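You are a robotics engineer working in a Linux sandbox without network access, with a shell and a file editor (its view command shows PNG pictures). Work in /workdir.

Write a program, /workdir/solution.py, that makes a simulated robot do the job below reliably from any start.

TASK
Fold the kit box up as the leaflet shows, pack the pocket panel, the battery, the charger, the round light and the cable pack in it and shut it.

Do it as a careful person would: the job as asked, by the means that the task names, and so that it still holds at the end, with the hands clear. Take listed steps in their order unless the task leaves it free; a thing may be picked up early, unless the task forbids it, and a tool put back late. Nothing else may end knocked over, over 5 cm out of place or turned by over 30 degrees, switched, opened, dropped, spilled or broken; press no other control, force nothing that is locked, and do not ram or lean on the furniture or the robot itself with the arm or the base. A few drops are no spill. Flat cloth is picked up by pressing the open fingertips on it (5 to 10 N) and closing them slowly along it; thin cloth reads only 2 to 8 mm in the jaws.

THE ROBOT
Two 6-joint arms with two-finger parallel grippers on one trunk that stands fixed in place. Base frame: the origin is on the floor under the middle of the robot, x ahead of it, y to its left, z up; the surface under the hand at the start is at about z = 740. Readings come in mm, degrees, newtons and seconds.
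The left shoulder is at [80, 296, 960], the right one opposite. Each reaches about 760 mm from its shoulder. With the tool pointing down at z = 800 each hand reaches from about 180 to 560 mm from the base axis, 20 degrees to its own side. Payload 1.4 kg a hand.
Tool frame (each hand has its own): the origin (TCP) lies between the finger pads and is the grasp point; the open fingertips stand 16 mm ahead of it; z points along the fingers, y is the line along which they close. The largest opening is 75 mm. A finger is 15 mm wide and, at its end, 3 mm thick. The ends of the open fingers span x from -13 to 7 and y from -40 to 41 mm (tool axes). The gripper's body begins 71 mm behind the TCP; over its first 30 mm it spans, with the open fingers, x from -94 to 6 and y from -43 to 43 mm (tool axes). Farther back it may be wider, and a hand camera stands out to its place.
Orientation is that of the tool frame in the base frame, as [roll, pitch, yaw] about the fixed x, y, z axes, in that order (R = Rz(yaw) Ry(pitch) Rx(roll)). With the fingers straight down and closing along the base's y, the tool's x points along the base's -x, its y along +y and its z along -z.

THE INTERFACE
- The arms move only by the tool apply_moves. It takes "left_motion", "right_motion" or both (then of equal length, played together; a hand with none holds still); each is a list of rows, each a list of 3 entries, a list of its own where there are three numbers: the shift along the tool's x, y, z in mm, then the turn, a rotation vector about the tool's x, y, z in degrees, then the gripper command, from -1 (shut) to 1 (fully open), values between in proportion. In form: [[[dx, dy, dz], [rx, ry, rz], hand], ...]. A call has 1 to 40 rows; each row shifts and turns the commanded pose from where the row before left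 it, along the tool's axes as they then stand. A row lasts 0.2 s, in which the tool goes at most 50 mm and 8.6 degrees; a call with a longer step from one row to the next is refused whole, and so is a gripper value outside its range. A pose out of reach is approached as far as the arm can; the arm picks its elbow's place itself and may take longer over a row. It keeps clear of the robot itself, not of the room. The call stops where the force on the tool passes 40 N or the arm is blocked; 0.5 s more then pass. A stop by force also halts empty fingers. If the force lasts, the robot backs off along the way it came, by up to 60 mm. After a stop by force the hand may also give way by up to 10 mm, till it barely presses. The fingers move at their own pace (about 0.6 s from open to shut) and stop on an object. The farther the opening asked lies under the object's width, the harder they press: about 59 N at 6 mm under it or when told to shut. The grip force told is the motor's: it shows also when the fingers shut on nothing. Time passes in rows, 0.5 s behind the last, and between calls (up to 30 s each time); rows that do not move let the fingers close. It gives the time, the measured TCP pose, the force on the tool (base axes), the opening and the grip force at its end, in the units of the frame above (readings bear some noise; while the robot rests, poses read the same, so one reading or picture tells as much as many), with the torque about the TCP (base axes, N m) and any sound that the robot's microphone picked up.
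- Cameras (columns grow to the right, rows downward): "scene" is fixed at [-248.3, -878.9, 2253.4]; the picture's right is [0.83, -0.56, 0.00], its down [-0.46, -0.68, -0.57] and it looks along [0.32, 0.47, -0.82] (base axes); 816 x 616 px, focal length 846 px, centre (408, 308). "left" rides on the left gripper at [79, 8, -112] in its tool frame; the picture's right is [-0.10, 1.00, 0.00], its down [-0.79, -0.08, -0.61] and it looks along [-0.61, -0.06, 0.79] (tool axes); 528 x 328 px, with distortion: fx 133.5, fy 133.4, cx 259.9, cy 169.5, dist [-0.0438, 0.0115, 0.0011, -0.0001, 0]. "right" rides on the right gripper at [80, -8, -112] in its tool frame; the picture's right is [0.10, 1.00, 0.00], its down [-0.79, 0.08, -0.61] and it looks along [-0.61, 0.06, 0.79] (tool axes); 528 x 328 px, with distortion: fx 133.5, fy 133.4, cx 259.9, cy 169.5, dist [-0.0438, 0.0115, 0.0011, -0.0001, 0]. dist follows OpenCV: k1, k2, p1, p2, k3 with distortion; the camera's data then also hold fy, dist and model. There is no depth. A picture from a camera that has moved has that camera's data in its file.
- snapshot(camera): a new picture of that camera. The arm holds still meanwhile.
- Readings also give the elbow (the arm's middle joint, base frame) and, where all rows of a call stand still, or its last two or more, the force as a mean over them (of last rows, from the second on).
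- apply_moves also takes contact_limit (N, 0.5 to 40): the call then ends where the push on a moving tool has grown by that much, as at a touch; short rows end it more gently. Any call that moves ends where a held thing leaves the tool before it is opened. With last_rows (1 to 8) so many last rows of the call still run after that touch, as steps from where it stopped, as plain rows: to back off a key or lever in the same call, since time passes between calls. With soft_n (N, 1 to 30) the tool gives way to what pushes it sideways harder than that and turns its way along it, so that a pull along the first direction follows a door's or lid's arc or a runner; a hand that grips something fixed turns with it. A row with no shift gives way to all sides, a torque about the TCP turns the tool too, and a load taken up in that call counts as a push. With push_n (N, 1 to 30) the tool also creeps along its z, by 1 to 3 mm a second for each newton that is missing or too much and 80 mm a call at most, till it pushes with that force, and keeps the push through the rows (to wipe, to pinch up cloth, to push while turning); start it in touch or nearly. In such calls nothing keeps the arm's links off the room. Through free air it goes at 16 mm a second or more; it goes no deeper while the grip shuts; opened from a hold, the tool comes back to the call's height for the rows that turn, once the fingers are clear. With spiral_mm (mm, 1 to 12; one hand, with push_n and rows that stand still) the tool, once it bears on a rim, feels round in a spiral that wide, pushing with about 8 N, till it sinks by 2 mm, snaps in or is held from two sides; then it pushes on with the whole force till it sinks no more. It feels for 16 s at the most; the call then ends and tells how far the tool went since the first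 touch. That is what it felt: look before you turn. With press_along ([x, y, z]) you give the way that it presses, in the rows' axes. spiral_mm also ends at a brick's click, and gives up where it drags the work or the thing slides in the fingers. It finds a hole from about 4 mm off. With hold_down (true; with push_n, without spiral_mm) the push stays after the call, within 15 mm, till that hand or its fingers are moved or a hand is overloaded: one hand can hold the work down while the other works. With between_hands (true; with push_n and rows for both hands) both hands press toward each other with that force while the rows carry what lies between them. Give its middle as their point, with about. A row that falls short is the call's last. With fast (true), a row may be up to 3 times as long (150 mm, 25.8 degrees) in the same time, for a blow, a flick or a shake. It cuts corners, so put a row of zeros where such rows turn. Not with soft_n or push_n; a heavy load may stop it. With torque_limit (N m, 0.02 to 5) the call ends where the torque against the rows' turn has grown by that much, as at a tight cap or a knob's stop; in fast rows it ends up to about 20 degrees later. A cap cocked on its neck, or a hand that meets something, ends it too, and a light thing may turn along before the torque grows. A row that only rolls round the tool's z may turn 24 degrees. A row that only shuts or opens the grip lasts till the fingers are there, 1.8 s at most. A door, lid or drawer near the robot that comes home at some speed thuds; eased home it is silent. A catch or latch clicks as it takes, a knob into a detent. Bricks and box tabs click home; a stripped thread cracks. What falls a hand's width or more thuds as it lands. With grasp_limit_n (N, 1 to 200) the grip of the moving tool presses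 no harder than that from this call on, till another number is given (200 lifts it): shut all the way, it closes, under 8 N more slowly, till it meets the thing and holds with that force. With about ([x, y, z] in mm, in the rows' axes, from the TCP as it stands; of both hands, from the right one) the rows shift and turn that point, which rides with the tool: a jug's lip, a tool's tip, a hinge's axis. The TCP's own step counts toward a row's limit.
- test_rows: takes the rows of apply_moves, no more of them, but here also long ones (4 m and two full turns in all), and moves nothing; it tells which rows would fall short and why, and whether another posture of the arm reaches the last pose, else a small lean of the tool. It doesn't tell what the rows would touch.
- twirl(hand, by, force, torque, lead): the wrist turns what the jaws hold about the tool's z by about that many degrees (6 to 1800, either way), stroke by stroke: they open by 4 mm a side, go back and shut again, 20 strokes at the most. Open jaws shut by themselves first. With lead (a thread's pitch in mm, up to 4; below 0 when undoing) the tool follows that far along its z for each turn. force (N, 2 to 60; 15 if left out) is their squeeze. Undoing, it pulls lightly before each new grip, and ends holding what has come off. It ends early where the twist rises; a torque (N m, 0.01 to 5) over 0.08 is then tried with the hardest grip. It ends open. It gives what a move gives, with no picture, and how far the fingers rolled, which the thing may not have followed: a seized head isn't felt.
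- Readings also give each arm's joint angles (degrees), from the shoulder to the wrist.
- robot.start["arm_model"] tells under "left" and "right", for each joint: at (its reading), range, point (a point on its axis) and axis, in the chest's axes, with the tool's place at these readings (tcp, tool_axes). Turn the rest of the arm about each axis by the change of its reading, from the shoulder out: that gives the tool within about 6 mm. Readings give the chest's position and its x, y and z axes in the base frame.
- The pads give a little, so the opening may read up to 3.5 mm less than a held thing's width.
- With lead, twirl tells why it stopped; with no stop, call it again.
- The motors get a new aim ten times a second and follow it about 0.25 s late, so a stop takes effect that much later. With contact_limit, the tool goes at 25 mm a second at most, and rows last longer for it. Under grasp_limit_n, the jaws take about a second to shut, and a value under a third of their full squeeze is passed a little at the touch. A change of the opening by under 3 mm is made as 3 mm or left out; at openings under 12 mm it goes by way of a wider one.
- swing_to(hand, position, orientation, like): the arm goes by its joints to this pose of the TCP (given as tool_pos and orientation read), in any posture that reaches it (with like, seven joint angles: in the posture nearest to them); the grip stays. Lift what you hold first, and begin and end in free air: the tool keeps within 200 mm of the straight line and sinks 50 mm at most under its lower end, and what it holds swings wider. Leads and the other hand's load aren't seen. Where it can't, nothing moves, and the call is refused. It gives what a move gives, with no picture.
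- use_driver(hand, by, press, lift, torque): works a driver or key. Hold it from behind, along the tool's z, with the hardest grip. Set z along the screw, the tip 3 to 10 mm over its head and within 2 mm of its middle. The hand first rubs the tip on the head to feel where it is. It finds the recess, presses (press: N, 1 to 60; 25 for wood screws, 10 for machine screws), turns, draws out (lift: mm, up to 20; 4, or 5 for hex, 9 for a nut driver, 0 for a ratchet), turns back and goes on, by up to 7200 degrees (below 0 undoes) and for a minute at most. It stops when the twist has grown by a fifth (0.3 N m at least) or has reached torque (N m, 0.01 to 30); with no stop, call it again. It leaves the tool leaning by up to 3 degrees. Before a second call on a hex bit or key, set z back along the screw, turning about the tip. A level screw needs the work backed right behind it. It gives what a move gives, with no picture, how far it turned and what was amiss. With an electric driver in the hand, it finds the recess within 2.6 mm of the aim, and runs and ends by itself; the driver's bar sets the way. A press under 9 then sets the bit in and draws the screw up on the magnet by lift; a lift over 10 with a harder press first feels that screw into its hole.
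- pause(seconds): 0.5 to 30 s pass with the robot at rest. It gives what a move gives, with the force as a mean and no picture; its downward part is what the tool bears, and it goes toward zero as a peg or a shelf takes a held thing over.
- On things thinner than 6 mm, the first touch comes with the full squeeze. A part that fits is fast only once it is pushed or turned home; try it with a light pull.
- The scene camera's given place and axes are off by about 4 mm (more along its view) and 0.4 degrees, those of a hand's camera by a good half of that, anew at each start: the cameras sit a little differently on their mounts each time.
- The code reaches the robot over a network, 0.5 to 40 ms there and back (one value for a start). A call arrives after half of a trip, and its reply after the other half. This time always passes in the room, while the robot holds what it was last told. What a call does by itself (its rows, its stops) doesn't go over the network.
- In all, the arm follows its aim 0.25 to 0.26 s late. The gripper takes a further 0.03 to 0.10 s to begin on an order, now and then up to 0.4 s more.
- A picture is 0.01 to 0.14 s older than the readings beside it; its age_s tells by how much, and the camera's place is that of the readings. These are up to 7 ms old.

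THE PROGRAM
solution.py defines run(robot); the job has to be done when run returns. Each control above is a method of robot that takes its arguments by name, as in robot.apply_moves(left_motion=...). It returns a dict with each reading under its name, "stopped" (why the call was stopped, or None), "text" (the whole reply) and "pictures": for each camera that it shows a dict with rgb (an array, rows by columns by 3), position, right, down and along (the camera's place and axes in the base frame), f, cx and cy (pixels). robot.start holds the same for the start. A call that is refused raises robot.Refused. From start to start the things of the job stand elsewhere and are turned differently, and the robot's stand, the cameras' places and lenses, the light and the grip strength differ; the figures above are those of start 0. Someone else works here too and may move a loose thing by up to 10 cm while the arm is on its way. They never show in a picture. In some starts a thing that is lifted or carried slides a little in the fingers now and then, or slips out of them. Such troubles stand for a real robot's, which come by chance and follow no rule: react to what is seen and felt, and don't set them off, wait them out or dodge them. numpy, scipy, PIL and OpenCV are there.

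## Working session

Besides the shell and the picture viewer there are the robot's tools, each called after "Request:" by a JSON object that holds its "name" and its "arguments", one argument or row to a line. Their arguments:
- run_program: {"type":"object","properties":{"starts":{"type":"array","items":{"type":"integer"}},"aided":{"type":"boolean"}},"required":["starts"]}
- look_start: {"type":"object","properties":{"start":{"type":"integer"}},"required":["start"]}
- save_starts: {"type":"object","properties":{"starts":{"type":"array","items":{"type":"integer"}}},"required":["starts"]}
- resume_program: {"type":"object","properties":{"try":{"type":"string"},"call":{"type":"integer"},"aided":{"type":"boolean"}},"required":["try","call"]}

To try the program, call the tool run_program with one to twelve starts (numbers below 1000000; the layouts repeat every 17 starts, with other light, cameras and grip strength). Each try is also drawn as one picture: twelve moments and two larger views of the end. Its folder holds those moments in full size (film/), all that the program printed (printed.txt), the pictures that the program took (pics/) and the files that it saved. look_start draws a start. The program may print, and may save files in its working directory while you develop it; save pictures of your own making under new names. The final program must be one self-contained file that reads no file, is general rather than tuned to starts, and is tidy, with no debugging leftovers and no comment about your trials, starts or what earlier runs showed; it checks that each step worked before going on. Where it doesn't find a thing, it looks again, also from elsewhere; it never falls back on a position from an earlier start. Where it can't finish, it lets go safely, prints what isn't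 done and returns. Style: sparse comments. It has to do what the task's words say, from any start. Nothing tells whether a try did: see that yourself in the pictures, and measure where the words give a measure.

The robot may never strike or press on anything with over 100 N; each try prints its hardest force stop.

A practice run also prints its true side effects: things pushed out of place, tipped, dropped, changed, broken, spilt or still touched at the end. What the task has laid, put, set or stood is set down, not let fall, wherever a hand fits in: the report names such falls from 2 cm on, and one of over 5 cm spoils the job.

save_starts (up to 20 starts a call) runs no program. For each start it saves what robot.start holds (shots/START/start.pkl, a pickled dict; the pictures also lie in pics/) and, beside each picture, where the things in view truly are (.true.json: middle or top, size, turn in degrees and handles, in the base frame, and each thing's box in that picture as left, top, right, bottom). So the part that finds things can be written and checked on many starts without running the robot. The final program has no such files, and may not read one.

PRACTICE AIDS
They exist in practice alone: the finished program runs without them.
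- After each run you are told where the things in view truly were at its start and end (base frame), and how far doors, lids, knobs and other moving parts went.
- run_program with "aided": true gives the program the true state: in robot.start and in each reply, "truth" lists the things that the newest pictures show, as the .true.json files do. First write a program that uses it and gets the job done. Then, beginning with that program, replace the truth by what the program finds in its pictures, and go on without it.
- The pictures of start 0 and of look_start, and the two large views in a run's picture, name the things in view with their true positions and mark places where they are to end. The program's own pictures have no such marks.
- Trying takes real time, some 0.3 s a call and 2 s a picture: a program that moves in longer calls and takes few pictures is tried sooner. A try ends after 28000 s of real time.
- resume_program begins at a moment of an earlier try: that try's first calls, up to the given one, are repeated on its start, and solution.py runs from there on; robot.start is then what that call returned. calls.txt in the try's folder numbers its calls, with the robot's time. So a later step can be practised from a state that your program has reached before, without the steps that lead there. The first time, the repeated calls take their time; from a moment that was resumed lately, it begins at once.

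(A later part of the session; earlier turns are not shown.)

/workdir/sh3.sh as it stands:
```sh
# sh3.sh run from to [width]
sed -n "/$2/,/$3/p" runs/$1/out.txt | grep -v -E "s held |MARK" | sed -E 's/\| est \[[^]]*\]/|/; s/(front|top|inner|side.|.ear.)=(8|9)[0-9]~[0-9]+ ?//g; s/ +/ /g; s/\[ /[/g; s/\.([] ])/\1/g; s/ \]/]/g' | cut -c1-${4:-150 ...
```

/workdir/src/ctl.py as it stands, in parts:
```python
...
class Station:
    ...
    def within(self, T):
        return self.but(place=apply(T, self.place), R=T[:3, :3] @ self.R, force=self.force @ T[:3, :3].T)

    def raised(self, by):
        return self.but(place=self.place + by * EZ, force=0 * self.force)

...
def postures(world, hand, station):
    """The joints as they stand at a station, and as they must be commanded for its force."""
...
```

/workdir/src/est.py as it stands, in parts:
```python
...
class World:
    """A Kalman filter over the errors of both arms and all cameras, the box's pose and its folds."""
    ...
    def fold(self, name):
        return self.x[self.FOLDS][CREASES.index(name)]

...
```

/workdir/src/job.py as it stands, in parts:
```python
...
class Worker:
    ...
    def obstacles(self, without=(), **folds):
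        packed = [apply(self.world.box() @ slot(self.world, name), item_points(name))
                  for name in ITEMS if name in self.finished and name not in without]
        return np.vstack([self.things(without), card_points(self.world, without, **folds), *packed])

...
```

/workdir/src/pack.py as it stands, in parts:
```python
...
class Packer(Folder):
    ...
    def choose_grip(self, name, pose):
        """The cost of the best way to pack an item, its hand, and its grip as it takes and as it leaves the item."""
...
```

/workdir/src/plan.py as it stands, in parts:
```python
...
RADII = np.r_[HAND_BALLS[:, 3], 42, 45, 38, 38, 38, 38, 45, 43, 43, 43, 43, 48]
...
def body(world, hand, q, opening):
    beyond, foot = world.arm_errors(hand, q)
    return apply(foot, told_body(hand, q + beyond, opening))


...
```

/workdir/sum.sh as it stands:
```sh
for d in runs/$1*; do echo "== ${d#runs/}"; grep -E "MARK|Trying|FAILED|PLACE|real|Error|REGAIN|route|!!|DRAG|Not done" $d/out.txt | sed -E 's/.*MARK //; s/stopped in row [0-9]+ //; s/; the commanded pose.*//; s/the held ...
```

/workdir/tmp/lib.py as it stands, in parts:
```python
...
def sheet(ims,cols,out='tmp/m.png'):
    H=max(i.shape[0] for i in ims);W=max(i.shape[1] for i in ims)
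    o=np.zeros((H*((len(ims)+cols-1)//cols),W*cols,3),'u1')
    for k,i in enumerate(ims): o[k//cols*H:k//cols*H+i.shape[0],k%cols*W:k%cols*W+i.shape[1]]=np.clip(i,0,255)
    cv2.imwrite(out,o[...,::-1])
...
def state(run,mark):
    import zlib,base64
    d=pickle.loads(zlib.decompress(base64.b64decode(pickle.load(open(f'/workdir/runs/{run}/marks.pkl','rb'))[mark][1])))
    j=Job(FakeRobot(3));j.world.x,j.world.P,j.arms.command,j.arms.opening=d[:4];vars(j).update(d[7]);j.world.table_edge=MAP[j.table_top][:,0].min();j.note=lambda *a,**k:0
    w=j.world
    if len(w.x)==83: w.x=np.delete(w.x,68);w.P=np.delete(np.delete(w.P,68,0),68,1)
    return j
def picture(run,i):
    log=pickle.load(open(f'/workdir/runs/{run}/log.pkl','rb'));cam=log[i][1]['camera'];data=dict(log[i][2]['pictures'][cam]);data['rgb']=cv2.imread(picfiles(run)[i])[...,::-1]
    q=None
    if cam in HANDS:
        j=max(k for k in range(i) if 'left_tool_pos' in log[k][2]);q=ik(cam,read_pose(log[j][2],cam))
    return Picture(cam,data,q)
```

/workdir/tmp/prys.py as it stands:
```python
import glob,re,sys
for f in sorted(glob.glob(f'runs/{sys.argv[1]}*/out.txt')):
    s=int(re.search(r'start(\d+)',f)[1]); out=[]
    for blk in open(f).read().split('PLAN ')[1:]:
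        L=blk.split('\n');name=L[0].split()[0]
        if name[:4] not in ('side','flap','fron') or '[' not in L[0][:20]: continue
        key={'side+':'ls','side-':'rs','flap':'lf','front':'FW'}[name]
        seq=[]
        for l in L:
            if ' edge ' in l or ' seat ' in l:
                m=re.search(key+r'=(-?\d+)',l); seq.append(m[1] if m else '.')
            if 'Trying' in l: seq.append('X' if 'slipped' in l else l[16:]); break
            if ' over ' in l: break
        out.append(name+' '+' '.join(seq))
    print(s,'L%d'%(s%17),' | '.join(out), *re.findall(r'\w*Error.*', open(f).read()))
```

Request:
{"name": "run_program", "arguments": {
  "starts": [128,130,131,132,134,135],
  "aided": true
}}

```text
start 128: the program ran to its end; ended at 1011 s after 366 calls; force stops 1, the hardest at 40 N; side effects: none; picture: runs/084_start128/film.png
truly, at the start (base frame, mm): kit box middle [510.0, 133.0, 741.0], turned -176.0 degrees; pocket panel middle [695.0, -396.0, 748.0], turned -93.0 degrees; kit box inside top [510.0, 131.0, 743.0], turned -176.0 degrees; battery middle [415.0, -338.0, 749.0], turned 56.0 degrees; charger middle [569.0, 448.0, 749.0], turned -167.0 degrees; round light middle [387.0, 381.0, 749.0], turned 154.0 degrees; cable pack middle [665.0, 337.0, 749.0], turned -94.0 degrees; kit box right front ear middle [373.0, 240.0, 741.0], turned to -0.0 degrees (shut 90.0, open 0.0); kit box right side middle [382.0, 123.0, 741.0], turned to 0.0 degrees (shut 90.0, open 0.0); kit box front wall middle [501.0, 251.0, 741.0], turned to -0.0 degrees (shut 90.0, open 0.0); kit box wall top middle [499.0, 280.0, 741.0], turned to -0.0 degrees (shut 90.0, open 0.0); kit box inner wall middle [497.0, 310.0, 741.0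], turned to -0.0 degrees (shut 90.0, open 0.0); kit box right back ear middle [391.0, 6.0, 741.0], turned to 0.0 degrees (shut 90.0, open 0.0); kit box back wall middle [518.0, 15.0, 741.0], turned to -0.0 degrees (shut 90.0, open 0.0); kit box left front ear middle [629.0, 259.0, 741.0], turned to -0.0 degrees (shut 90.0, open 0.0); kit box left side middle [638.0, 142.0, 741.0], turned to 0.0 degrees (shut 90.0, open 0.0)
truly, at the end (base frame, mm): kit box middle [366.0, 20.0, 741.0], turned -164.0 degrees; kit box inside top [366.0, 18.0, 743.0], turned -164.0 degrees; kit box wall top middle [341.0, 105.0, 795.0], turned to 84.3 degrees (shut 90.0, open 0.0); kit box front wall middle [340.0, 108.0, 768.0], turned to 89.5 degrees (shut 90.0, open 0.0); kit box inner wall middle [342.0, 101.0, 769.0], turned to 94.8 degrees (shut 90.0, open 0.0); kit box lid flap middle [343.0, 97.0, 772.0], turned to 87.3 degrees (shut 90.0, open 0.0); kit box right back ear middle [322.0, -85.0, 768.0], turned to 89.5 degrees (shut 90.0, open 0.0); kit box back wall middle [392.0, -69.0, 768.0], turned to 87.6 degrees (shut 90.0, open 0.0); kit box lid middle [368.0, 13.0, 794.0], turned to 92.4 degrees (shut 90.0, open 0.0); kit box right lid wing middle [274.0, -11.0, 774.0], turned to 92.0 degrees (shut 90.0, open 0.0); kit box left side middle [463.0, 49.0, 768.0], turned to 89.3 degrees (shut 90.0, open 0.0); kit box left lid wing middle [459.0, 44.0, 774.0], turned to 92.0 degrees (shut 90.0, open 0.0); kit box right side middle [268.0, -9.0, 768.0], turned to 89.7 degrees (shut 90.0, open 0.0)
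truly, parts that move: kit box right front ear turns from 90 (shut) to 0 (open) degrees: -0 at the start, -26.6 to 149.5 on the way, 89.6 at the end; kit box right side turns from 90 (shut) to 0 (open) degrees: 0 at the start, 0 to 145.9 on the way, 89.7 at the end; kit box front wall turns from 90 (shut) to 0 (open) degrees: -0 at the start, -0.3 to 90.6 on the way, 89.5 at the end; kit box wall top turns from 90 (shut) to 0 (open) degrees: -0 at the start, -0.3 to 98.1 on the way, 84.3 at the end; kit box inner wall turns from 90 (shut) to 0 (open) degrees: -0 at the start, -0 to 109.6 on the way, 94.8 at the end; kit box right back ear turns from 90 (shut) to 0 (open) degrees: 0 at the start, -26.5 to 159.2 on the way, 89.5 at the end; kit box back wall turns from 90 (shut) to 0 (open) degrees: -0 at the start, -0.7 to 90.6 on the way, 87.6 at the end; kit box left front ear turns from 90 (shut) to 0 (open) degrees: -0 at the start, -29.3 to 149.6 on the way, 89.6 at the end

start 130: the program ran to its end; ended at 952 s after 353 calls; force stops 0; side effects: none; picture: runs/084_start130/film.png
truly, at the start (base frame, mm): kit box middle [477.0, 65.0, 741.0], turned -172.0 degrees; pocket panel middle [514.0, -450.0, 748.0], turned 162.0 degrees; kit box inside top [477.0, 63.0, 743.0], turned -172.0 degrees; battery middle [386.0, -375.0, 749.0], turned 91.0 degrees; charger middle [662.0, 310.0, 749.0], turned 40.0 degrees; round light middle [575.0, 333.0, 749.0], turned -20.0 degrees; cable pack middle [337.0, 395.0, 749.0], turned 148.0 degrees; kit box lid flap middle [526.0, -271.0, 741.0], turned to 0.0 degrees (shut 90.0, open 0.0); kit box right lid wing middle [394.0, -184.0, 741.0], turned to 0.0 degrees (shut 90.0, open 0.0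); kit box inner wall middle [452.0, 241.0, 741.0], turned to -0.0 degrees (shut 90.0, open 0.0); kit box lid middle [510.0, -164.0, 741.0], turned to 0.0 degrees (shut 90.0, open 0.0); kit box right front ear middle [333.0, 163.0, 741.0], turned to -0.0 degrees (shut 90.0, open 0.0); kit box wall top middle [456.0, 212.0, 741.0], turned to -0.0 degrees (shut 90.0, open 0.0)
truly, at the end (base frame, mm): kit box inside top [381.0, 8.0, 743.0], turned -164.0 degrees; kit box wall top middle [356.0, 94.0, 795.0], turned to 89.3 degrees (shut 90.0, open 0.0); kit box right back ear middle [336.0, -96.0, 768.0], turned to 89.5 degrees (shut 90.0, open 0.0); kit box front wall middle [355.0, 97.0, 768.0], turned to 89.5 degrees (shut 90.0, open 0.0); kit box inner wall middle [357.0, 91.0, 769.0], turned to 89.9 degrees (shut 90.0, open 0.0); kit box lid flap middle [359.0, 86.0, 770.0], turned to 86.7 degrees (shut 90.0, open 0.0); kit box back wall middle [406.0, -80.0, 768.0], turned to 87.7 degrees (shut 90.0, open 0.0); kit box right lid wing middle [289.0, -21.0, 773.0], turned to 91.7 degrees (shut 90.0, open 0.0); kit box right side middle [283.0, -19.0, 768.0], turned to 89.9 degrees (shut 90.0, open 0.0); kit box lid middle [383.0, 2.0, 793.0], turned to 93.0 degrees (shut 90.0, open 0.0)
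truly, parts that move: kit box lid flap turns from 90 (shut) to 0 (open) degrees: 0 at the start, -16.4 to 114.4 on the way, 86.7 at the end; kit box right lid wing turns from 90 (shut) to 0 (open) degrees: 0 at the start, 0 to 155.5 on the way, 91.7 at the end; kit box inner wall turns from 90 (shut) to 0 (open) degrees: -0 at the start, -0 to 110.2 on the way, 89.9 at the end; kit box lid turns from 90 (shut) to 0 (open) degrees: 0 at the start, 0 to 93 on the way, 93 at the end; kit box right front ear turns from 90 (shut) to 0 (open) degrees: -0 at the start, -27.7 to 150 on the way, 89.6 at the end; kit box wall top turns from 90 (shut) to 0 (open) degrees: -0 at the start, -0 to 98 on the way, 89.3 at the end; kit box right back ear turns from 90 (shut) to 0 (open) degrees: 0 at the start, -27.6 to 159.7 on the way, 89.5 at the end; kit box right side turns from 90 (shut) to 0 (open) degrees: 0 at the start, 0 to 146.3 on the way, 89.9 at the end

start 131: the program ran to its end; ended at 1003 s after 358 calls; force stops 0; side effects: none; picture: runs/084_start131/film.png
truly, at the start (base frame, mm): kit box middle [412.0, 143.0, 741.0], turned -178.0 degrees; pocket panel middle [402.0, -459.0, 748.0], turned 92.0 degrees; kit box inside top [413.0, 141.0, 743.0], turned -178.0 degrees; battery middle [360.0, -338.0, 749.0], turned -9.0 degrees; charger middle [332.0, 403.0, 749.0], turned 103.0 degrees; round light middle [311.0, 508.0, 749.0], turned 156.0 degrees; cable pack middle [667.0, 451.0, 749.0], turned -42.0 degrees; kit box wall top middle [406.0, 291.0, 741.0], turned to -0.0 degrees (shut 90.0, open 0.0); kit box inner wall middle [405.0, 320.0, 741.0], turned to -0.0 degrees (shut 90.0, open 0.0); kit box front wall middle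 [408.0, 261.0, 741.0], turned to -0.0 degrees (shut 90.0, open 0.0); kit box right front ear middle [280.0, 255.0, 741.0], turned to -0.0 degrees (shut 90.0, open 0.0); kit box right side middle [284.0, 138.0, 741.0], turned to 0.0 degrees (shut 90.0, open 0.0); kit box left front ear middle [536.0, 265.0, 741.0], turned to -0.0 degrees (shut 90.0, open 0.0); kit box lid flap middle [426.0, -197.0, 741.0], turned to 0.0 degrees (shut 90.0, open 0.0); kit box left side middle [541.0, 148.0, 741.0], turned to 0.0 degrees (shut 90.0, open 0.0); kit box back wall middle [417.0, 25.0, 741.0], turned to -0.0 degrees (shut 90.0, open 0.0)
truly, at the end (base frame, mm): kit box inside top [372.0, 47.0, 743.0], turned -167.0 degrees; kit box wall top middle [351.0, 135.0, 795.0], turned to 90.1 degrees (shut 90.0, open 0.0); kit box front wall middle [350.0, 138.0, 768.0], turned to 89.5 degrees (shut 90.0, open 0.0); kit box inner wall middle [352.0, 131.0, 768.0], turned to 89.2 degrees (shut 90.0, open 0.0); kit box lid flap middle [353.0, 126.0, 770.0], turned to 86.6 degrees (shut 90.0, open 0.0); kit box right back ear middle [322.0, -54.0, 768.0], turned to 89.5 degrees (shut 90.0, open 0.0); kit box lid middle [373.0, 42.0, 793.0], turned to 93.1 degrees (shut 90.0, open 0.0); kit box left side middle [470.0, 72.0, 768.0], turned to 89.9 degrees (shut 90.0, open 0.0); kit box left lid wing middle [466.0, 67.0, 772.0], turned to 92.2 degrees (shut 90.0, open 0.0); kit box back wall middle [393.0, -42.0, 768.0], turned to 87.7 degrees (shut 90.0, open 0.0); kit box right side middle [273.0, 25.0, 768.0], turned to 89.9 degrees (shut 90.0, open 0.0); kit box right lid wing middle [277.0, 22.0, 772.0], turned to 88.1 degrees (shut 90.0, open 0.0)
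truly, parts that move: kit box wall top turns from 90 (shut) to 0 (open) degrees: -0 at the start, -0 to 98 on the way, 90.1 at the end; kit box inner wall turns from 90 (shut) to 0 (open) degrees: -0 at the start, -0 to 109.8 on the way, 89.2 at the end; kit box front wall turns from 90 (shut) to 0 (open) degrees: -0 at the start, -0 to 90.6 on the way, 89.5 at the end; kit box right front ear turns from 90 (shut) to 0 (open) degrees: -0 at the start, -28.7 to 149.9 on the way, 89.6 at the end; kit box right side turns from 90 (shut) to 0 (open) degrees: 0 at the start, 0 to 147 on the way, 89.9 at the end; kit box left front ear turns from 90 (shut) to 0 (open) degrees: -0 at the start, -34.2 to 150.2 on the way, 89.6 at the end; kit box lid flap turns from 90 (shut) to 0 (open) degrees: 0 at the start, -17.4 to 114.8 on the way, 86.6 at the end; kit box left side turns from 90 (shut) to 0 (open) degrees: 0 at the start, 0 to 148.2 on the way, 89.9 at the end

start 132: the program ran to its end; ended at 854 s after 326 calls; force stops 0; side effects: none; picture: runs/084_start132/film.png
truly, at the start (base frame, mm): kit box middle [500.0, 67.0, 741.0], turned 172.0 degrees; pocket panel middle [602.0, -424.0, 748.0], turned 95.0 degrees; kit box inside top [500.0, 65.0, 743.0], turned 172.0 degrees; battery middle [470.0, -425.0, 749.0], turned -147.0 degrees; charger middle [350.0, 321.0, 749.0], turned -130.0 degrees; round light middle [443.0, 339.0, 749.0], turned 95.0 degrees; cable pack middle [547.0, 397.0, 749.0], turned -67.0 degrees; kit box right front ear middle [390.0, 201.0, 741.0], turned to -0.0 degrees (shut 90.0, open 0.0); kit box right side middle [373.0, 85.0, 741.0], turned to 0.0 degrees (shut 90.0, open 0.0); kit box lid flap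 middle [453.0, -270.0, 741.0], turned to 0.0 degrees (shut 90.0, open 0.0); kit box inner wall middle [525.0, 243.0, 741.0], turned to -0.0 degrees (shut 90.0, open 0.0); kit box wall top middle [521.0, 214.0, 741.0], turned to -0.0 degrees (shut 90.0, open 0.0); kit box front wall middle [517.0, 184.0, 741.0], turned to -0.0 degrees (shut 90.0, open 0.0); kit box right back ear middle [357.0, -32.0, 741.0], turned to 0.0 degrees (shut 90.0, open 0.0); kit box right lid wing middle [351.0, -149.0, 741.0], turned to 0.0 degrees (shut 90.0, open 0.0); kit box lid middle [468.0, -162.0, 741.0], turned to 0.0 degrees (shut 90.0, open 0.0)
truly, at the end (base frame, mm): kit box middle [374.0, 12.0, 741.0], turned -163.0 degrees; kit box inside top [375.0, 11.0, 743.0], turned -163.0 degrees; kit box wall top middle [349.0, 97.0, 795.0], turned to 89.9 degrees (shut 90.0, open 0.0); kit box right back ear middle [330.0, -93.0, 768.0], turned to 89.5 degrees (shut 90.0, open 0.0); kit box front wall middle [348.0, 100.0, 768.0], turned to 89.5 degrees (shut 90.0, open 0.0); kit box inner wall middle [350.0, 94.0, 768.0], turned to 89.3 degrees (shut 90.0, open 0.0); kit box lid flap middle [351.0, 89.0, 769.0], turned to 86.4 degrees (shut 90.0, open 0.0); kit box back wall middle [401.0, -76.0, 768.0], turned to 87.7 degrees (shut 90.0, open 0.0); kit box right lid wing middle [283.0, -19.0, 772.0], turned to 92.1 degrees (shut 90.0, open 0.0); kit box right side middle [277.0, -17.0, 768.0], turned to 89.8 degrees (shut 90.0, open 0.0)
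truly, parts that move: kit box right front ear turns from 90 (shut) to 0 (open) degrees: -0 at the start, -44.5 to 149.6 on the way, 89.6 at the end; kit box right side turns from 90 (shut) to 0 (open) degrees: 0 at the start, 0 to 150.8 on the way, 89.8 at the end; kit box lid flap turns from 90 (shut) to 0 (open) degrees: 0 at the start, -16.9 to 114.3 on the way, 86.4 at the end; kit box inner wall turns from 90 (shut) to 0 (open) degrees: -0 at the start, -0 to 109.7 on the way, 89.3 at the end; kit box wall top turns from 90 (shut) to 0 (open) degrees: -0 at the start, -0.3 to 98.1 on the way, 89.9 at the end; kit box front wall turns from 90 (shut) to 0 (open) degrees: -0 at the start, -0.9 to 90.6 on the way, 89.5 at the end; kit box right back ear turns from 90 (shut) to 0 (open) degrees: 0 at the start, -44.4 to 159.4 on the way, 89.5 at the end; kit box right lid wing turns from 90 (shut) to 0 (open) degrees: 0 at the start, 0 to 155.4 on the way, 92.1 at the end

start 134: the program ran to its end; ended at 930 s after 343 calls; force stops 0; side effects: none; picture: runs/084_start134/film.png
truly, at the start (base frame, mm): kit box middle [354.0, 116.0, 741.0], turned -160.0 degrees; pocket panel middle [488.0, -419.0, 748.0], turned -6.0 degrees; kit box inside top [354.0, 114.0, 743.0], turned -160.0 degrees; battery middle [263.0, -311.0, 749.0], turned -91.0 degrees; charger middle [535.0, 372.0, 749.0], turned 143.0 degrees; round light middle [242.0, 524.0, 749.0], turned -114.0 degrees; cable pack middle [245.0, 368.0, 749.0], turned -149.0 degrees; kit box wall top middle [303.0, 255.0, 741.0], turned to -0.0 degrees (shut 90.0, open 0.0); kit box inner wall middle [293.0, 283.0, 741.0], turned to -0.0 degrees (shut 90.0, open 0.0); kit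 box front wall middle [313.0, 227.0, 741.0], turned to -0.0 degrees (shut 90.0, open 0.0); kit box right front ear middle [193.0, 183.0, 741.0], turned to -0.0 degrees (shut 90.0, open 0.0); kit box left front ear middle [434.0, 270.0, 741.0], turned to -0.0 degrees (shut 90.0, open 0.0); kit box right side middle [233.0, 72.0, 741.0], turned to 0.0 degrees (shut 90.0, open 0.0); kit box left side middle [474.0, 160.0, 741.0], turned to 0.0 degrees (shut 90.0, open 0.0); kit box right lid wing middle [323.0, -145.0, 741.0], turned to 0.0 degrees (shut 90.0, open 0.0); kit box lid flap middle [470.0, -203.0, 741.0], turned to 0.0 degrees (shut 90.0, open 0.0)
truly, at the end (base frame, mm): kit box inside top [368.0, 5.0, 743.0], turned -164.0 degrees; kit box wall top middle [343.0, 92.0, 795.0], turned to 87.0 degrees (shut 90.0, open 0.0); kit box right back ear middle [321.0, -98.0, 768.0], turned to 89.5 degrees (shut 90.0, open 0.0); kit box front wall middle [343.0, 95.0, 768.0], turned to 89.5 degrees (shut 90.0, open 0.0); kit box inner wall middle [344.0, 88.0, 769.0], turned to 92.2 degrees (shut 90.0, open 0.0); kit box lid flap middle [346.0, 84.0, 771.0], turned to 87.1 degrees (shut 90.0, open 0.0); kit box back wall middle [392.0, -83.0, 768.0], turned to 87.6 degrees (shut 90.0, open 0.0); kit box right lid wing middle [275.0, -23.0, 773.0], turned to 92.2 degrees (shut 90.0, open 0.0); kit box right side middle [269.0, -21.0, 768.0], turned to 89.6 degrees (shut 90.0, open 0.0); kit box lid middle [369.0, 0.0, 794.0], turned to 92.7 degrees (shut 90.0, open 0.0); kit box left side middle [465.0, 34.0, 768.0], turned to 89.3 degrees (shut 90.0, open 0.0)
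truly, parts that move: kit box wall top turns from 90 (shut) to 0 (open) degrees: -0 at the start, -0.2 to 97.2 on the way, 87 at the end; kit box inner wall turns from 90 (shut) to 0 (open) degrees: -0 at the start, -0 to 109.7 on the way, 92.2 at the end; kit box front wall turns from 90 (shut) to 0 (open) degrees: -0 at the start, -0.7 to 90.6 on the way, 89.5 at the end; kit box right front ear turns from 90 (shut) to 0 (open) degrees: -0 at the start, -14.2 to 148.6 on the way, 89.6 at the end; kit box left front ear turns from 90 (shut) to 0 (open) degrees: -0 at the start, -28.2 to 149.8 on the way, 89.6 at the end; kit box right side turns from 90 (shut) to 0 (open) degrees: 0 at the start, 0 to 147.4 on the way, 89.6 at the end; kit box left side turns from 90 (shut) to 0 (open) degrees: 0 at the start, 0 to 147 on the way, 89.3 at the end; kit box right lid wing turns from 90 (shut) to 0 (open) degrees: 0 at the start, 0 to 156.4 on the way, 92.2 at the end

start 135: the program ran to its end; ended at 971 s after 356 calls; force stops 0; side effects: none; picture: runs/084_start135/film.png
truly, at the start (base frame, mm): kit box middle [407.0, -53.0, 741.0], turned -178.0 degrees; pocket panel middle [635.0, -478.0, 748.0], turned 166.0 degrees; kit box inside top [407.0, -55.0, 743.0], turned -178.0 degrees; battery middle [439.0, -460.0, 749.0], turned 153.0 degrees; charger middle [588.0, 388.0, 749.0], turned 43.0 degrees; round light middle [572.0, 290.0, 749.0], turned -117.0 degrees; cable pack middle [468.0, 235.0, 749.0], turned 63.0 degrees; kit box lid flap middle [417.0, -393.0, 741.0], turned to 0.0 degrees (shut 90.0, open 0.0); kit box right lid wing middle [297.0, -292.0, 741.0], turned to 0.0 degrees (shut 90.0, open 0.0); kit box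 lid middle [414.0, -285.0, 741.0], turned to 0.0 degrees (shut 90.0, open 0.0); kit box left lid wing middle [532.0, -284.0, 741.0], turned to 0.0 degrees (shut 90.0, open 0.0); kit box right back ear middle [283.0, -175.0, 741.0], turned to 0.0 degrees (shut 90.0, open 0.0); kit box back wall middle [411.0, -172.0, 741.0], turned to -0.0 degrees (shut 90.0, open 0.0); kit box inner wall middle [402.0, 124.0, 741.0], turned to -0.0 degrees (shut 90.0, open 0.0)
truly, at the end (base frame, mm): kit box inside top [396.0, 63.0, 743.0], turned -165.0 degrees; kit box wall top middle [373.0, 150.0, 795.0], turned to 84.8 degrees (shut 90.0, open 0.0); kit box front wall middle [373.0, 153.0, 768.0], turned to 89.5 degrees (shut 90.0, open 0.0); kit box inner wall middle [374.0, 146.0, 769.0], turned to 94.4 degrees (shut 90.0, open 0.0); kit box lid flap middle [376.0, 142.0, 773.0], turned to 87.5 degrees (shut 90.0, open 0.0); kit box lid middle [398.0, 57.0, 795.0], turned to 92.2 degrees (shut 90.0, open 0.0); kit box right back ear middle [348.0, -40.0, 768.0], turned to 89.5 degrees (shut 90.0, open 0.0); kit box left side middle [494.0, 90.0, 768.0], turned to 89.3 degrees (shut 90.0, open 0.0); kit box right lid wing middle [304.0, 36.0, 774.0], turned to 91.9 degrees (shut 90.0, open 0.0); kit box right side middle [297.0, 39.0, 768.0], turned to 89.6 degrees (shut 90.0, open 0.0); kit box back wall middle [419.0, -25.0, 768.0], turned to 87.6 degrees (shut 90.0, open 0.0)
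truly, parts that move: kit box lid flap turns from 90 (shut) to 0 (open) degrees: 0 at the start, -16.6 to 115 on the way, 87.5 at the end; kit box right lid wing turns from 90 (shut) to 0 (open) degrees: 0 at the start, 0 to 155.8 on the way, 91.9 at the end; kit box lid turns from 90 (shut) to 0 (open) degrees: 0 at the start, -0.2 to 92.2 on the way, 92.2 at the end; kit box left lid wing turns from 90 (shut) to 0 (open) degrees: 0 at the start, 0 to 155.8 on the way, 91.8 at the end; kit box right back ear turns from 90 (shut) to 0 (open) degrees: 0 at the start, -27.9 to 159.8 on the way, 89.5 at the end; kit box back wall turns from 90 (shut) to 0 (open) degrees: -0 at the start, -0.1 to 90.6 on the way, 87.6 at the end; kit box inner wall turns from 90 (shut) to 0 (open) degrees: -0 at the start, -0 to 110.6 on the way, 94.4 at the end; kit box right front ear turns from 90 (shut) to 0 (open) degrees: -0 at the start, -12.5 to 149.1 on the way, 89.6 at the end
```

```bash
cd /workdir; python3 tmp/prys.py 084; sh sum.sh 084 1200
```

```text
128 L9 side-  a hand was held up. | side- 6 1 16 4 32 13 44 | side+ 4 1 13 1 27 10 38 | front 4 1 10 1 18 5 32 | flap 9 1 19 6 37 15
130 L11 side- 6 1 15 -0 . X | side- 5 2 16 3 30 12 42 | side+ 5 1 13 1 27 10 38 | front 4 0 9 1 17 3 25 | flap . X | flap 9 0 18 2 34 14
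131 L12 side+ 4 0 15 1 27 9 41 | side- 8 1 17 4 34 13 41 | front 4 1 9 1 17 4 29 | flap . X | flap 10 1 22 7 42 18
132 L13 side- 8 1 16 2 32 13 42 | side+ 7 1 16 4 32 13 41 | front 4 1 10 1 17 4 30 | flap 7 1 16 3 34 13
134 L15 side+ 5 1 14 1 25 9 39 | side- 7 1 15 2 29 11 37 | front 4 1 10 1 18 5 32 | flap 8 1 18 6 37 15
135 L16 side+ 5 1 14 1 27 10 38 | side- 7 1 14 1 28 10 38 | front 4 1 10 1 18 4 31 | flap 5 1 15 2 27 10
== 084_start128
cal 20;PLACE 1 [418 90 32];!! 35 (left hand): the force on the tool passed its limit at 40 N (the readings are from after the stop);TRY a hand was held up.;side- 65;PLACE 3 [362 70 0];side+ 98;fear+ 109;bear+ 120;PLACE 0 [432 110 -16];fear- 140;bear- 151;front 176;flap 191;back 203;wing+ 214;PLACE 4 [460 150 -24];wing- 234;PLACE 3 [362 10 16];flap 254;DRAG right 5.9 [-103.9 60 0 ] [ 16] 35;pocket panel 258;pocket panel 271;battery 284;charger 297;DRAG left 1.5 [-40] [ 0 0 18] 0;charger 301;charger 314;round light 327;DRAG left 4.0 [-120] [ 0 0 18] 25;cable pack 331;cable pack 344;lid 366;real 1751 cpu 448;

== 084_start130
cal 20;TRY the finger slipped over the edge.;side- 60;PLACE 2 [362 70 0];side+ 93;fear+ 104;fear- 115;bear+ 126;PLACE 1 [404 130 -16];bear- 146;!! 165 (left hand): LOST;front 172;TRY the finger slipped over the edge.;flap 199;back 211;wing+ 222;PLACE 3 [460 150 -32];wing- 242;PLACE 5 [376 10 16];flap 262;pocket panel 275;battery 288;DRAG left 7.8 [ -60 -103.9 0 ] [ 18] 25;charger 292;charger 305;round light 318;cable pack 331;lid 353;real 1744 cpu 452;

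== 084_start131
cal 20;side+ 44;PLACE 3 [404 150 -24];side- 77;fear+ 88;fear- 99;bear- 110;PLACE 3 [390 150 -16];bear+ 130;!! 149 (left hand): LOST;front 156;TRY the finger slipped over the edge.;flap 183;PLACE 4 [376 170 -8];back 204;PLACE 1 [418 130 -24];REGAIN [130, 220] [121, 250] [419 128 -24] [('back', 49), ('lid', -6)];wing+ 224;PLACE 3 [446 150 -32];wing- 244;PLACE 3 [362 10 16];flap 264;pocket panel 277;route 12.8 [290 107 -0] [50 0 0];REGAIN [0, 0] [170, 144] [369 48 13] [];battery 293;REGAIN [79, 34] [97, 229] [372 49 13] [('back', 25)];charger 306;round light 319;DRAG left 5.9 [-120] [ 0 0 18] 35;cable pack 323;cable pack 336;lid 358;real 1887 cpu 551;

== 084_start132
cal 20;side- 44;PLACE 4 [376 50 8];side+ 77;fear+ 88;fear- 99;PLACE 0 [404 30 -8];bear+ 119;bear- 130;front 159;flap 174;REGAIN [150, 249] [150, 290] [403 27 -7] [('lid', 14)];back 186;PLACE 1 [460 150 -24];wing+ 206;wing- 217;PLACE 3 [376 10 16];flap 237;pocket panel 250;battery 263;charger 276;round light 289;cable pack 291;cable pack 304;lid 326;real 1443 cpu 335;

== 084_start134
cal 20;side+ 44;PLACE 4 [376 10 16];side- 77;fear+ 88;fear- 99;bear- 110;PLACE 3 [390 150 -16];bear+ 130;front 155;flap 170;back 182;wing+ 193;PLACE 1 [446 150 -32];wing- 213;PLACE 4 [362 10 16];flap 233;pocket panel 246;battery 260;charger 273;round light 286;cable pack 299;route 11.5 [97 -0 26] [0 0 0];REGAIN [186, 75, 183] [181, 105, 210] [366 9 16] [('back', 48), ('lid', 49)];lid 321;lid 343;real 1655 cpu 446;

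== 084_start135
cal 20;side+ 44;PLACE 3 [390 -30 16];side- 77;fear+ 88;fear- 99;bear+ 110;bear- 121;front 146;flap 161;PLACE 4 [390 10 -8];back 182;PLACE 3 [460 90 -32];wing+ 202;wing- 213;PLACE 3 [390 70 16];flap 233;DRAG right 3.9 [-103.9 60 0 ] [ 16] 25;pocket panel 237;!! 242 (right hand): LOST;TRY an arm was held up on its way.;pocket panel 269;pocket panel 282;battery 295;charger 308;round light 321;cable pack 334;lid 356;real 1660 cpu 392;
```

```bash
cd /workdir && sh sh3.sh 084_start128 "PLAN side" "Trying" 170 | head -8; echo; sh sh3.sh 084_start131 "GRIP pocket" "GRIP round" 150; echo;  sh sh3.sh 084_start134 "PLAN lid" "real" 170; grep -h -A3 "PLAN lid" runs/084*/out.txt | grep hold | cut -c1-50
```

```text
PLAN side- right [-101.5 -70] flip -1 lean 0 cost 2.8 [1.2 1 30 60 -30]
75s look [190, 152] #32 b454,101,21 | 
78s hold [-0.4 -3.2 1.1] #33 b454,101,21 F [-0.6 -0.2 0.9] w75
80s down -1.3 #34 b454,101,21 F [-2.6 -0.9 6.6] w75
!! 35 stopped in row 7 (left hand): the force on the tool passed its limit at 40 N (the readings are from after the stop); the commanded pose is now the measured one []
PLAN side- right [-101.5 0] flip 1 lean 0 cost 3.3 [0.8 1 30 60 60]
102s look [227, 147] #44 b455,100,21 | 
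105s hold [-2.1 1.6 1.1] #45 b455,100,21 F [-0.1 -0.4 0.1] w75

GRIP pocket panel right 0.0 52 0
pocke 1.11 774s sight [402 -459 740 92] true [402.0, -459.0, 748.0] 92.0 #266 b364,10,16 BW=37 F [-1.7 0.3 1] w75
776s around [-0.6 -0.5 1.1] #267 b364,10,16 F [-0.6 0.5 0.9] w75
780s lifted [-1.1 0 -2.4] #268 b364,10,16 F [1.3 -0.4 -1.1] w52
789s look [149, 124] #271 b364,10,16 | back=37~1 lid=8~1 flap=69~1 wing+=92~1 wing-=89~1
pocke 1.07 789s sight [400 -14 810.9 106] true [400.0, -13.0, 820.0] 106.0 #272 b364,10,16 F [-0.1 -0.2 -0.6] w52
slid 0.2
795s laid [0.1 0.4 1.6] #275 b364,10,16 F [5.5 2.1 4.1] w52
pocke 1.11 799s sight [399 -16 743 106] true [400.0, -15.0, 751.0] 106.0 #277 b364,10,16 F [-0.3 -0.5 -0.8] w75
GRIP battery right 3.6 38 -12
batte 0.85 809s sight [360 -339 740 170] true [360.0, -338.0, 749.0] -9.0 #279 b365,14,16 F [-0.9 -1.3 1.5] w75
812s around [-0 -0.7 2.1] #280 b371,48,13 BW=24 l=5 F [0.2 -0.8 1.6] w75
816s lifted [-0.9 -0.2 -0.3] #281 b371,49,13 BW=26 F [-0.4 -0.4 -1.6] w37
route 12.8 [290 107 -0] [50 0 0]
REGAIN [0, 0] [170, 144] [369 48 13] []
835s look [170, 144] #284 b371,49,13 | back=37~1 lid=8~1 flap=69~1 wing+=92~1 wing-=89~1
840s look [167, 152] #287 b371,49,13 | back=37~1 lid=8~1 flap=69~1 wing+=92~1 wing-=89~2
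batte 0.45 840s sight [321 -3 812.8 13] true [322.0, 1.0, 822.0] 14.0 TILT1 #288 b371,49,13 F [-1.6 -2 -0.4] w37
slid -3.7
846s laid [-1.3 -0.4 1.2] #291 b371,49,13 F [1.5 1 7] w37
batte 0.86 850s sight [321 3 743 13] true [322.0, 6.0, 752.0] 14.0 #293 b371,49,13 F [-0.2 0.4 0.4] w74
GRIP charger left 1.0 40 0
charg 0.87 855s sight [330 403 740 103] true [332.0, 403.0, 749.0] 103.0 #295 b371,49,13 F [0.1 -0.2 0.8] w75
857s around [0.7 -0.2 -1.8] #296 b371,49,13 F [-0.5 -0.3 0.7] w75
861s lifted [-0.1 -0.8 -3.1] #297 b371,49,13 F [-0.2 0 -1.7] w40
REGAIN [79, 34] [97, 229] [372 49 13] [('back', 25)]
866s look [97, 229] #300 b371,49,13 | back=25~1 lid=7~1 flap=69~1 wing+=92~1 wing-=87~1
charg 0.98 866s sight [418 91 812.4 14] true [417.0, 92.0, 824.0] 14.0 #301 b371,49,13 F [-0.8 -0.4 -0.9] w40
slid 1.6
874s laid [-0.6 -3.1 -3.1] #304 b371,49,13 F [-0.1 -0.7 -0.7] w40
charg 0.99 877s sight [419 89 743 14] true [418.0, 91.0, 752.0] 14.0 #306 b371,49,13 F [-0.1 0.2 -1] w75
GRIP round light left 0.0 48 0

PLAN lid right -30 flip -1 lean -15 cost 2.3 [1.5 0.8 15 -30 87.5]
850s look [206, 0] #302 b366,8,16 | back=35~0 lid=10~0 flap=68~1 wing+=91~1 wing-=92~1
852s hold [1.1 -2.8 0.4] #303 b366,8,16 F [-0.8 1.4 0.6] w0
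858s 50 [-1.4 0.8 1.1] #304 b366,8,16 BW=91 l=48 F [0.7 -3.3 9.8] w0
864s look [235, 169] #309 b366,8,16 l=66 lf=57 | back=90~0 lid=62~0 flap=68~1 wing+=91~1 wing-=92~0
872s tucked [1.9 -1.8 3.1] [-1.5 1.3 4.9] #311 b369,2,15 BW=86 lbe=89 l=79 lf=86 F [-2.3 -3.8 14.7] w0
877s pressed [7.4 -28.6 34.3] #313 b369,2,15 F [-1.5 -3.4 17.7] w0
879s look [141, 235] #317 b367,7,16 BW=89 iw=92 l=74 lf=67 wt=87 | back=89~0 lid=74~0 flap=88~3 wing+=91~1 wing-=91~1
route 11.5 [97 -0 26] [0 0 0]
REGAIN [186, 75, 183] [181, 105, 210] [366 9 16] [('back', 48), ('lid', 49)]
888s look [181, 105, 210] #321 b367,7,16 BW=50 l=46 rbe=90 | back=48~1 lid=49~1 flap=88~4 wing+=92~1 wing-=91~3
PLAN lid right -30 flip -1 lean 0 cost 0.1 [0 0.1 15 -30 87.5]
895s look [165, 65] #324 b367,7,16 | back=48~1 lid=49~1 flap=88~4 wing+=92~1 wing-=91~3
899s hold [1.7 -1.3 0.1] #325 b367,7,16 F [-0.8 1.2 -0] w0
903s 50 [2.5 0.5 -2.9] #326 b367,7,16 BW=83 l=63 F [3 -0.3 1.2] w0
909s look [192, 126] #331 b367,7,16 BW=88 l=68 | back=87~1 lid=66~1 flap=86~4 wing+=92~1 wing-=91~1
917s tucked [2.9 -0.2 1.7] [3.1 2.7 -0.1] #333 b367,6,16 BW=87 l=81 lf=92 F [0.7 -0.4 4.7] w0
921s pressed [-1.1 2.3 -0.9] #335 b367,6,16 l=93 lf=87 F [0 -0.3 1.5] w0
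924s look [235, 284] #339 b367,6,16 | back=87~0 lid=89~0 flap=88~3 wing+=92~1 wing-=91~1
930s look [214, 155, 300] #343 b367,6,16 | back=85~0 lid=89~0 flap=88~4 wing+=92~3 wing-=91~3
real 1655 cpu 446
980s hold [-0.1 -2.3  0.6] #348 b366,20,16  F [ 0.
920s hold [ 0.5 -1.1 -1.4] #335 b380,11,16  F [-0.
971s hold [-1.5 -2.9 -1.3] #340 b371,48,13  F [-0.
822s hold [-0.  -3.8  1.7] #308 b374,13,17  F [-1.
852s hold [ 1.1 -2.8  0.4] #303 b366,8,16  F [-0.8
899s hold [ 1.7 -1.3  0.1] #325 b367,7,16  F [-0.8
938s hold [ 1.3 -1.  -0.2] #338 b395,66,15  F [ 0.
```

```bash
cd /workdir && cat tmp/lib.py; ls runs/084_start131/pics | tr '\n' ' ' | grep -o -E "2[78][0-9]_[a-z]+.png" | tr '\n' ' '; grep -h " tucked " runs/0[6-8]*/out.txt | sed -E 's/ +/ /g; s/.*tucked //; s/#.* F/F/' | tr '\n' ';'; python3 - <<'EOF'
import pickle
L=pickle.load(open('/workdir/runs/084_start128/log.pkl','rb'))
print()
for i in (33,34,35,45,46,47,48): print(i,L[i][2]['left_ft_force'],L[i][2]['left_tool_pos'])
L=pickle.load(open('/workdir/runs/084_start131/log.pkl','rb'))
for i in (278,280,281): print(i,L[i][2]['right_ft_force'],L[i][2]['right_tool_pos'],L[i][2]['right_orientation'])
EOF
```

```text
import pickle,glob,json,sys,os,time
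for f in ['kin','box','est','see','ctl','plan','ways','job','move','fold','pack','top']:
    if os.path.exists(f'/workdir/src/{f}.py'): exec(compile(open(f'/workdir/src/{f}.py').read(),f'/workdir/src/{f}.py','exec'))
np.set_printoptions(precision=1,suppress=True,linewidth=200)
def truth(s):
    t=json.load(open(glob.glob(f'/workdir/shots/{s}/pics/*scene.true.json')[0]))
    return {x['name']:x for x in t['things']}
def start(s): return pickle.load(open(f'/workdir/shots/{s}/start.pkl','rb'))
def truebox(s):
    b=truth(s)['kit box'];return frame(rz(b['yaw']+180),(*b['centre'][:2],740))
class FakeRobot:
    """ideal arms, no pictures"""
    Refused=RuntimeError
    def __init__(s,st):
        s.start=start(st);s.T={h:read_pose(s.start,h) for h in HANDS};s.w={h:75 for h in HANDS};s.log=[(0,0,{})];s.n=0;s.t=0
    def reply(s):
        r={'heard':'click','text':'','stopped':None,'clock':s.t}
        for h in HANDS:
            r[h+'_tool_pos']=s.T[h][:3,3];r[h+'_orientation']=Rotation.from_matrix(s.T[h][:3,:3]).as_euler('xyz',degrees=True);r[h+'_grip_width']=s.w[h];r[h+'_ft_force']=[0,0,0]
        return r
    def item(s,n): return ''
    def pause(s,seconds): s.t+=seconds;return s.reply()
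    def apply_moves(s,fast=False,**k):
        n=0
        for h in HANDS:
            for d,r,g in k.get(h+'_motion',[]):
                assert np.linalg.norm(d)<=50*(1+2*fast) and np.linalg.norm(r)<=8.6*(1+2*fast),(d,r)
                s.T[h]=s.T[h]@frame(rot(r),d);s.w[h]=(g+1)*37.5;n=len(k[h+'_motion'])
        s.t+=n*.2+.5;s.n+=1
        return s.reply()
def fake(cls,x,y,yaw):
    j=cls(FakeRobot(3));j.world.x[World.BOX]=x,y,0,0,0,yaw
    j.look=lambda *a,**k:0;j.mark=lambda n:0;j.note=lambda *a,**k:0;j.arms.miss=lambda h:np.zeros(3)
    return j
def survey(s):
    out,tr=pickle.load(open(glob.glob(f'/workdir/runs/05[01]_start{s+17}/survey.pkl')[0],'rb'))
    return [Picture(*o[:3]) for o in out]
def sheet(ims,cols,out='tmp/m.png'):
    H=max(i.shape[0] for i in ims);W=max(i.shape[1] for i in ims)
    o=np.zeros((H*((len(ims)+cols-1)//cols),W*cols,3),'u1')
    for k,i in enumerate(ims): o[k//cols*H:k//cols*H+i.shape[0],k%cols*W:k%cols*W+i.shape[1]]=np.clip(i,0,255)
    cv2.imwrite(out,o[...,::-1])
def surveyed(s):
    P=survey(s);P=[P[-1]]+P[:2]+P[3:13];w=World();w.x,w.P=pickle.load(open('/workdir/tmp/worlds.pkl','rb'))[s];return w,P
def picfiles(run):
    log=pickle.load(open(f'/workdir/runs/{run}/log.pkl','rb'));fs=sorted(glob.glob(f'/workdir/runs/{run}/pics/*.png'))
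    snaps=[i for i,l in enumerate(log) if l[0]=='snapshot'];fs=[f for f in fs if not os.path.basename(f).startswith('000')]
    return dict(zip(snaps[::-1],fs[::-1]))
TN={'front':'front wall','top':'wall top','inner':'inner wall','back':'back wall','lid':'lid','flap':'lid flap','side+':'left side','side-':'right side','fear+':'left front ear','fear-':'right front ear','bear+':'left back ear','bear-':'right back ear','wing+':'left lid wing','wing-':'right lid wing'}
def trueworld(log,i):
    T={}
    for l in log[:i+1]:
        for t in l[2].get('truth',[]): T[t['name']]=t
    w=World();b=T['kit box'];w.x[World.BOX]=*b['centre'][:2],0,0,0,b['yaw']+180
    for n in NAMES[1:]: w.expect(n,T['kit box '+TN[n]]['now'],1)
    return w,T
def rowposes(log,i,h):
    rows=log[i][1].get(h+'_motion',[]);j=max(k for k in range(i) if 'left_tool_pos' in log[k][2]);T=read_pose(log[j][2],h);out=[T]
    for d,r,g in rows: T=T@frame(rot(r),d);out.append(T)
    return np.array(out)
def state(run,mark):
    import zlib,base64
    d=pickle.loads(zlib.decompress(base64.b64decode(pickle.load(open(f'/workdir/runs/{run}/marks.pkl','rb'))[mark][1])))
    j=Job(FakeRobot(3));j.world.x,j.world.P,j.arms.command,j.arms.opening=d[:4];vars(j).update(d[7]);j.world.table_edge=MAP[j.table_top][:,0].min();j.note=lambda *a,**k:0
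    w=j.world
    if len(w.x)==83: w.x=np.delete(w.x,68);w.P=np.delete(np.delete(w.P,68,0),68,1)
    return j
def picture(run,i):
    log=pickle.load(open(f'/workdir/runs/{run}/log.pkl','rb'));cam=log[i][1]['camera'];data=dict(log[i][2]['pictures'][cam]);data['rgb']=cv2.imread(picfiles(run)[i])[...,::-1]
    q=None
    if cam in HANDS:
        j=max(k for k in range(i) if 'left_tool_pos' in log[k][2]);q=ik(cam,read_pose(log[j][2],cam))
    return Picture(cam,data,q)
271_left.png 272_right.png 279_left.png 280_right.png 283_left.png 284_right.png 288_left.png 289_right.png [ 0.4 -0.5 0.5] [1.2 3.7 0.4] F [2.3 0.6 4.8] w0;[-0.6 -0.7 -2.2] [0.7 1.4 0.1] F [-1.9 0.2 4. ] w0;[ 1.8 -1.9 2.1] [2.5 5.8 1.5] F [-3.2 -3.7 1.1] w0;[ 0.1 -0.5 -2. ] [ 0.3 -1.4 1.6] F [ 2.5 -1. 5.5] w0;[ 0.1 -1.4 -1.3] [ 0. 4.5 -3.6] F [ 1.1 -2.7 4.6] w0;[ 0.2 -0.3 1.4] [-1.3 -1.7 1.2] F [ 1.2 -1.4 4.9] w0;[-0.2 -0.7 0.8] [-0.2 0.3 0.7] F [ 1.5 -1. 4.6] w0;[ 0.8 -1.7 0.5] [-1.2 2.2 0.9] F [-1.2 -0.8 3.6] w0;[ 1.9 -2.8 -0.6] [1.1 2.1 1.7] F [3.9 1.4 4.7] w0;[-1.7 0. -0.4] [ 1. -1. 0.1] F [ 1.8 -3.2 3.1] w0;[ 0.3 0.2 -0.4] [ 0.9 0.5 -1.4] F [2.5 0.8 4.2] w0;[ 0.5 -0.7 -1. ] [0.7 1.6 0.9] F [-1.9 -2.7 3.4] w0;[ 1.7 -0.3 1.6] [0.3 2.4 1.4] F [3. 0.7 4. ] w0;[-0.2 1.2 -0.6] [-0.6 2.2 0.3] F [-0.9 -1. 5.8] w0;[ 0.4 -0.7 -1.2] [-0.3 0.7 1.8] F [-0.1 -1. 3.1] w0;[ 0.5 -0.3 -0.4] [-2.3 -2.2 -1.2] F [ 0.6 -1. 4.8] w0;[0.5 0.5 0.3] [-2. 0.1 0. ] F [-1.1 -1.7 3.2] w0;[ 1.1 -0.7 2.1] [2.1 2.5 0.3] F [1.8 0.4 4.4] w0;[ 0.2 0.6 -0.6] [-1.8 -0.7 0.3] F [-0.6 -1.3 5.4] w0;[-1.3 -2. -1.5] [-1.7 0.5 0.2] F [ 0.8 -0.3 3.8] w0;[2.5 0.1 1.9] [ 4. 0.1 -4.7] F [ 0.5 0.3 -0.9] w0;[ 1.2 1. -0.6] [ 2.5 -6.7 -0.3] F [-1.2 -5.3 5.6] w0;[-0.3 -0.7 -1.2] [0. 1.2 0.2] F [-1.7 -2.7 4.1] w0;[-0.4 -0.8 -0.4] [-0.5 -1.6 -0.3] F [-2. -3.3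 3.7] w0;[1.4 1. 1.5] [-1.5 -1.7 0.3] F [1.1 0.7 5.4] w0;[ 1.4 -0.4 -0.7] [-1.8 0.1 -0. ] F [-1.8 -1.1 2.3] w0;[-1.2 -1.1 -1. ] [-1.7 -2.6 0.2] F [ 0.9 -2. 4.4] w0;[-0. -0.2 -1.3] [-1.4 -1.9 0.7] F [-0.2 -2.4 5.6] w0;[ 1.9 -1.8 3.1] [-1.5 1.3 4.9] F [-2.3 -3.8 14.7] w0;[ 2.9 -0.2 1.7] [ 3.1 2.7 -0.1] F [ 0.7 -0.4 4.7] w0;[ 0.8 -1.8 0.4] [1.3 4.3 1.5] F [3.4 0.4 4.6] w0;
33 [0.6, 1.7, 11.4] [518.4, 97.6, 755.6]
34 [2.0, 0.8, 25.1] [512.9, 99.6, 750.9]
35 [1.6, 0.9, 5.8] [518.6, 91.2, 757.1]
45 [4.8, 1.3, 10.8] [487.5, 185.1, 754.8]
46 [1.3, -0.8, 25.0] [487.0, 187.6, 751.4]
47 [8.7, 2.7, 24.9] [481.9, 185.4, 750.8]
48 [-0.2, 0.2, 27.6] [486.4, 187.4, 751.0]
278 [-0.5, -1.5, 1.5] [358.6, -341.0, 811.9] [179.3, 12.5, -98.6]
280 [0.4, -0.7, 1.6] [359.5, -341.3, 761.9] [179.6, 12.7, -100.5]
281 [-0.3, -0.5, -1.6] [359.2, -340.8, 795.0] [179.6, 12.7, -100.6]
```

```bash
cd /workdir && cat > tmp/t.py <<'EOF'
exec(open('tmp/lib.py').read())
j=state('084_start131','pocket panel')
pose=j.items['battery']
c,h,a,b,_=j.choose_grip('battery',pose)
print(c,h,a.lean,[ (n,round(j.world.fold(n))) for n in ('back','lid','flap','wing-')], j.world.x[World.BOX])
pts=j.obstacles(['battery'])
for z in (0,10,20,30,40,50):
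    s=a.station.raised(z).within(pose)
    q=postures(j.world,h,s)[0];B=body(j.world,h,q,75)
    d,i=cKDTree(pts).query(B);d-=RADII;k=d.argmin()
    print(z,k,round(d[k]),B[k],pts[i[k]])
sheet([picture('084_start131',279).rgb,picture('084_start131',284).rgb],2)
EOF
python3 tmp/t.py
```

```text
3.5836720799443444 right -12 [('back', 37), ('lid', 8), ('flap', 69), ('wing-', 89)] [362.9  10.7  -0.    0.    0.   16.1]
0 20 20 [ 340.5 -283.9  857.2] [ 339.1 -255.4  888.8]
10 20 14 [ 340.5 -283.9  867.2] [ 339.1 -255.4  888.8]
20 20 7 [ 340.5 -283.9  877.2] [ 341.  -261.9  895.5]
30 20 1 [ 340.5 -283.9  887.2] [ 341.  -261.9  895.5]
40 20 0 [ 340.5 -283.9  897.2] [ 341.  -261.9  895.5]
50 20 3 [ 340.5 -283.9  907.2] [ 341.  -261.9  895.5]
```

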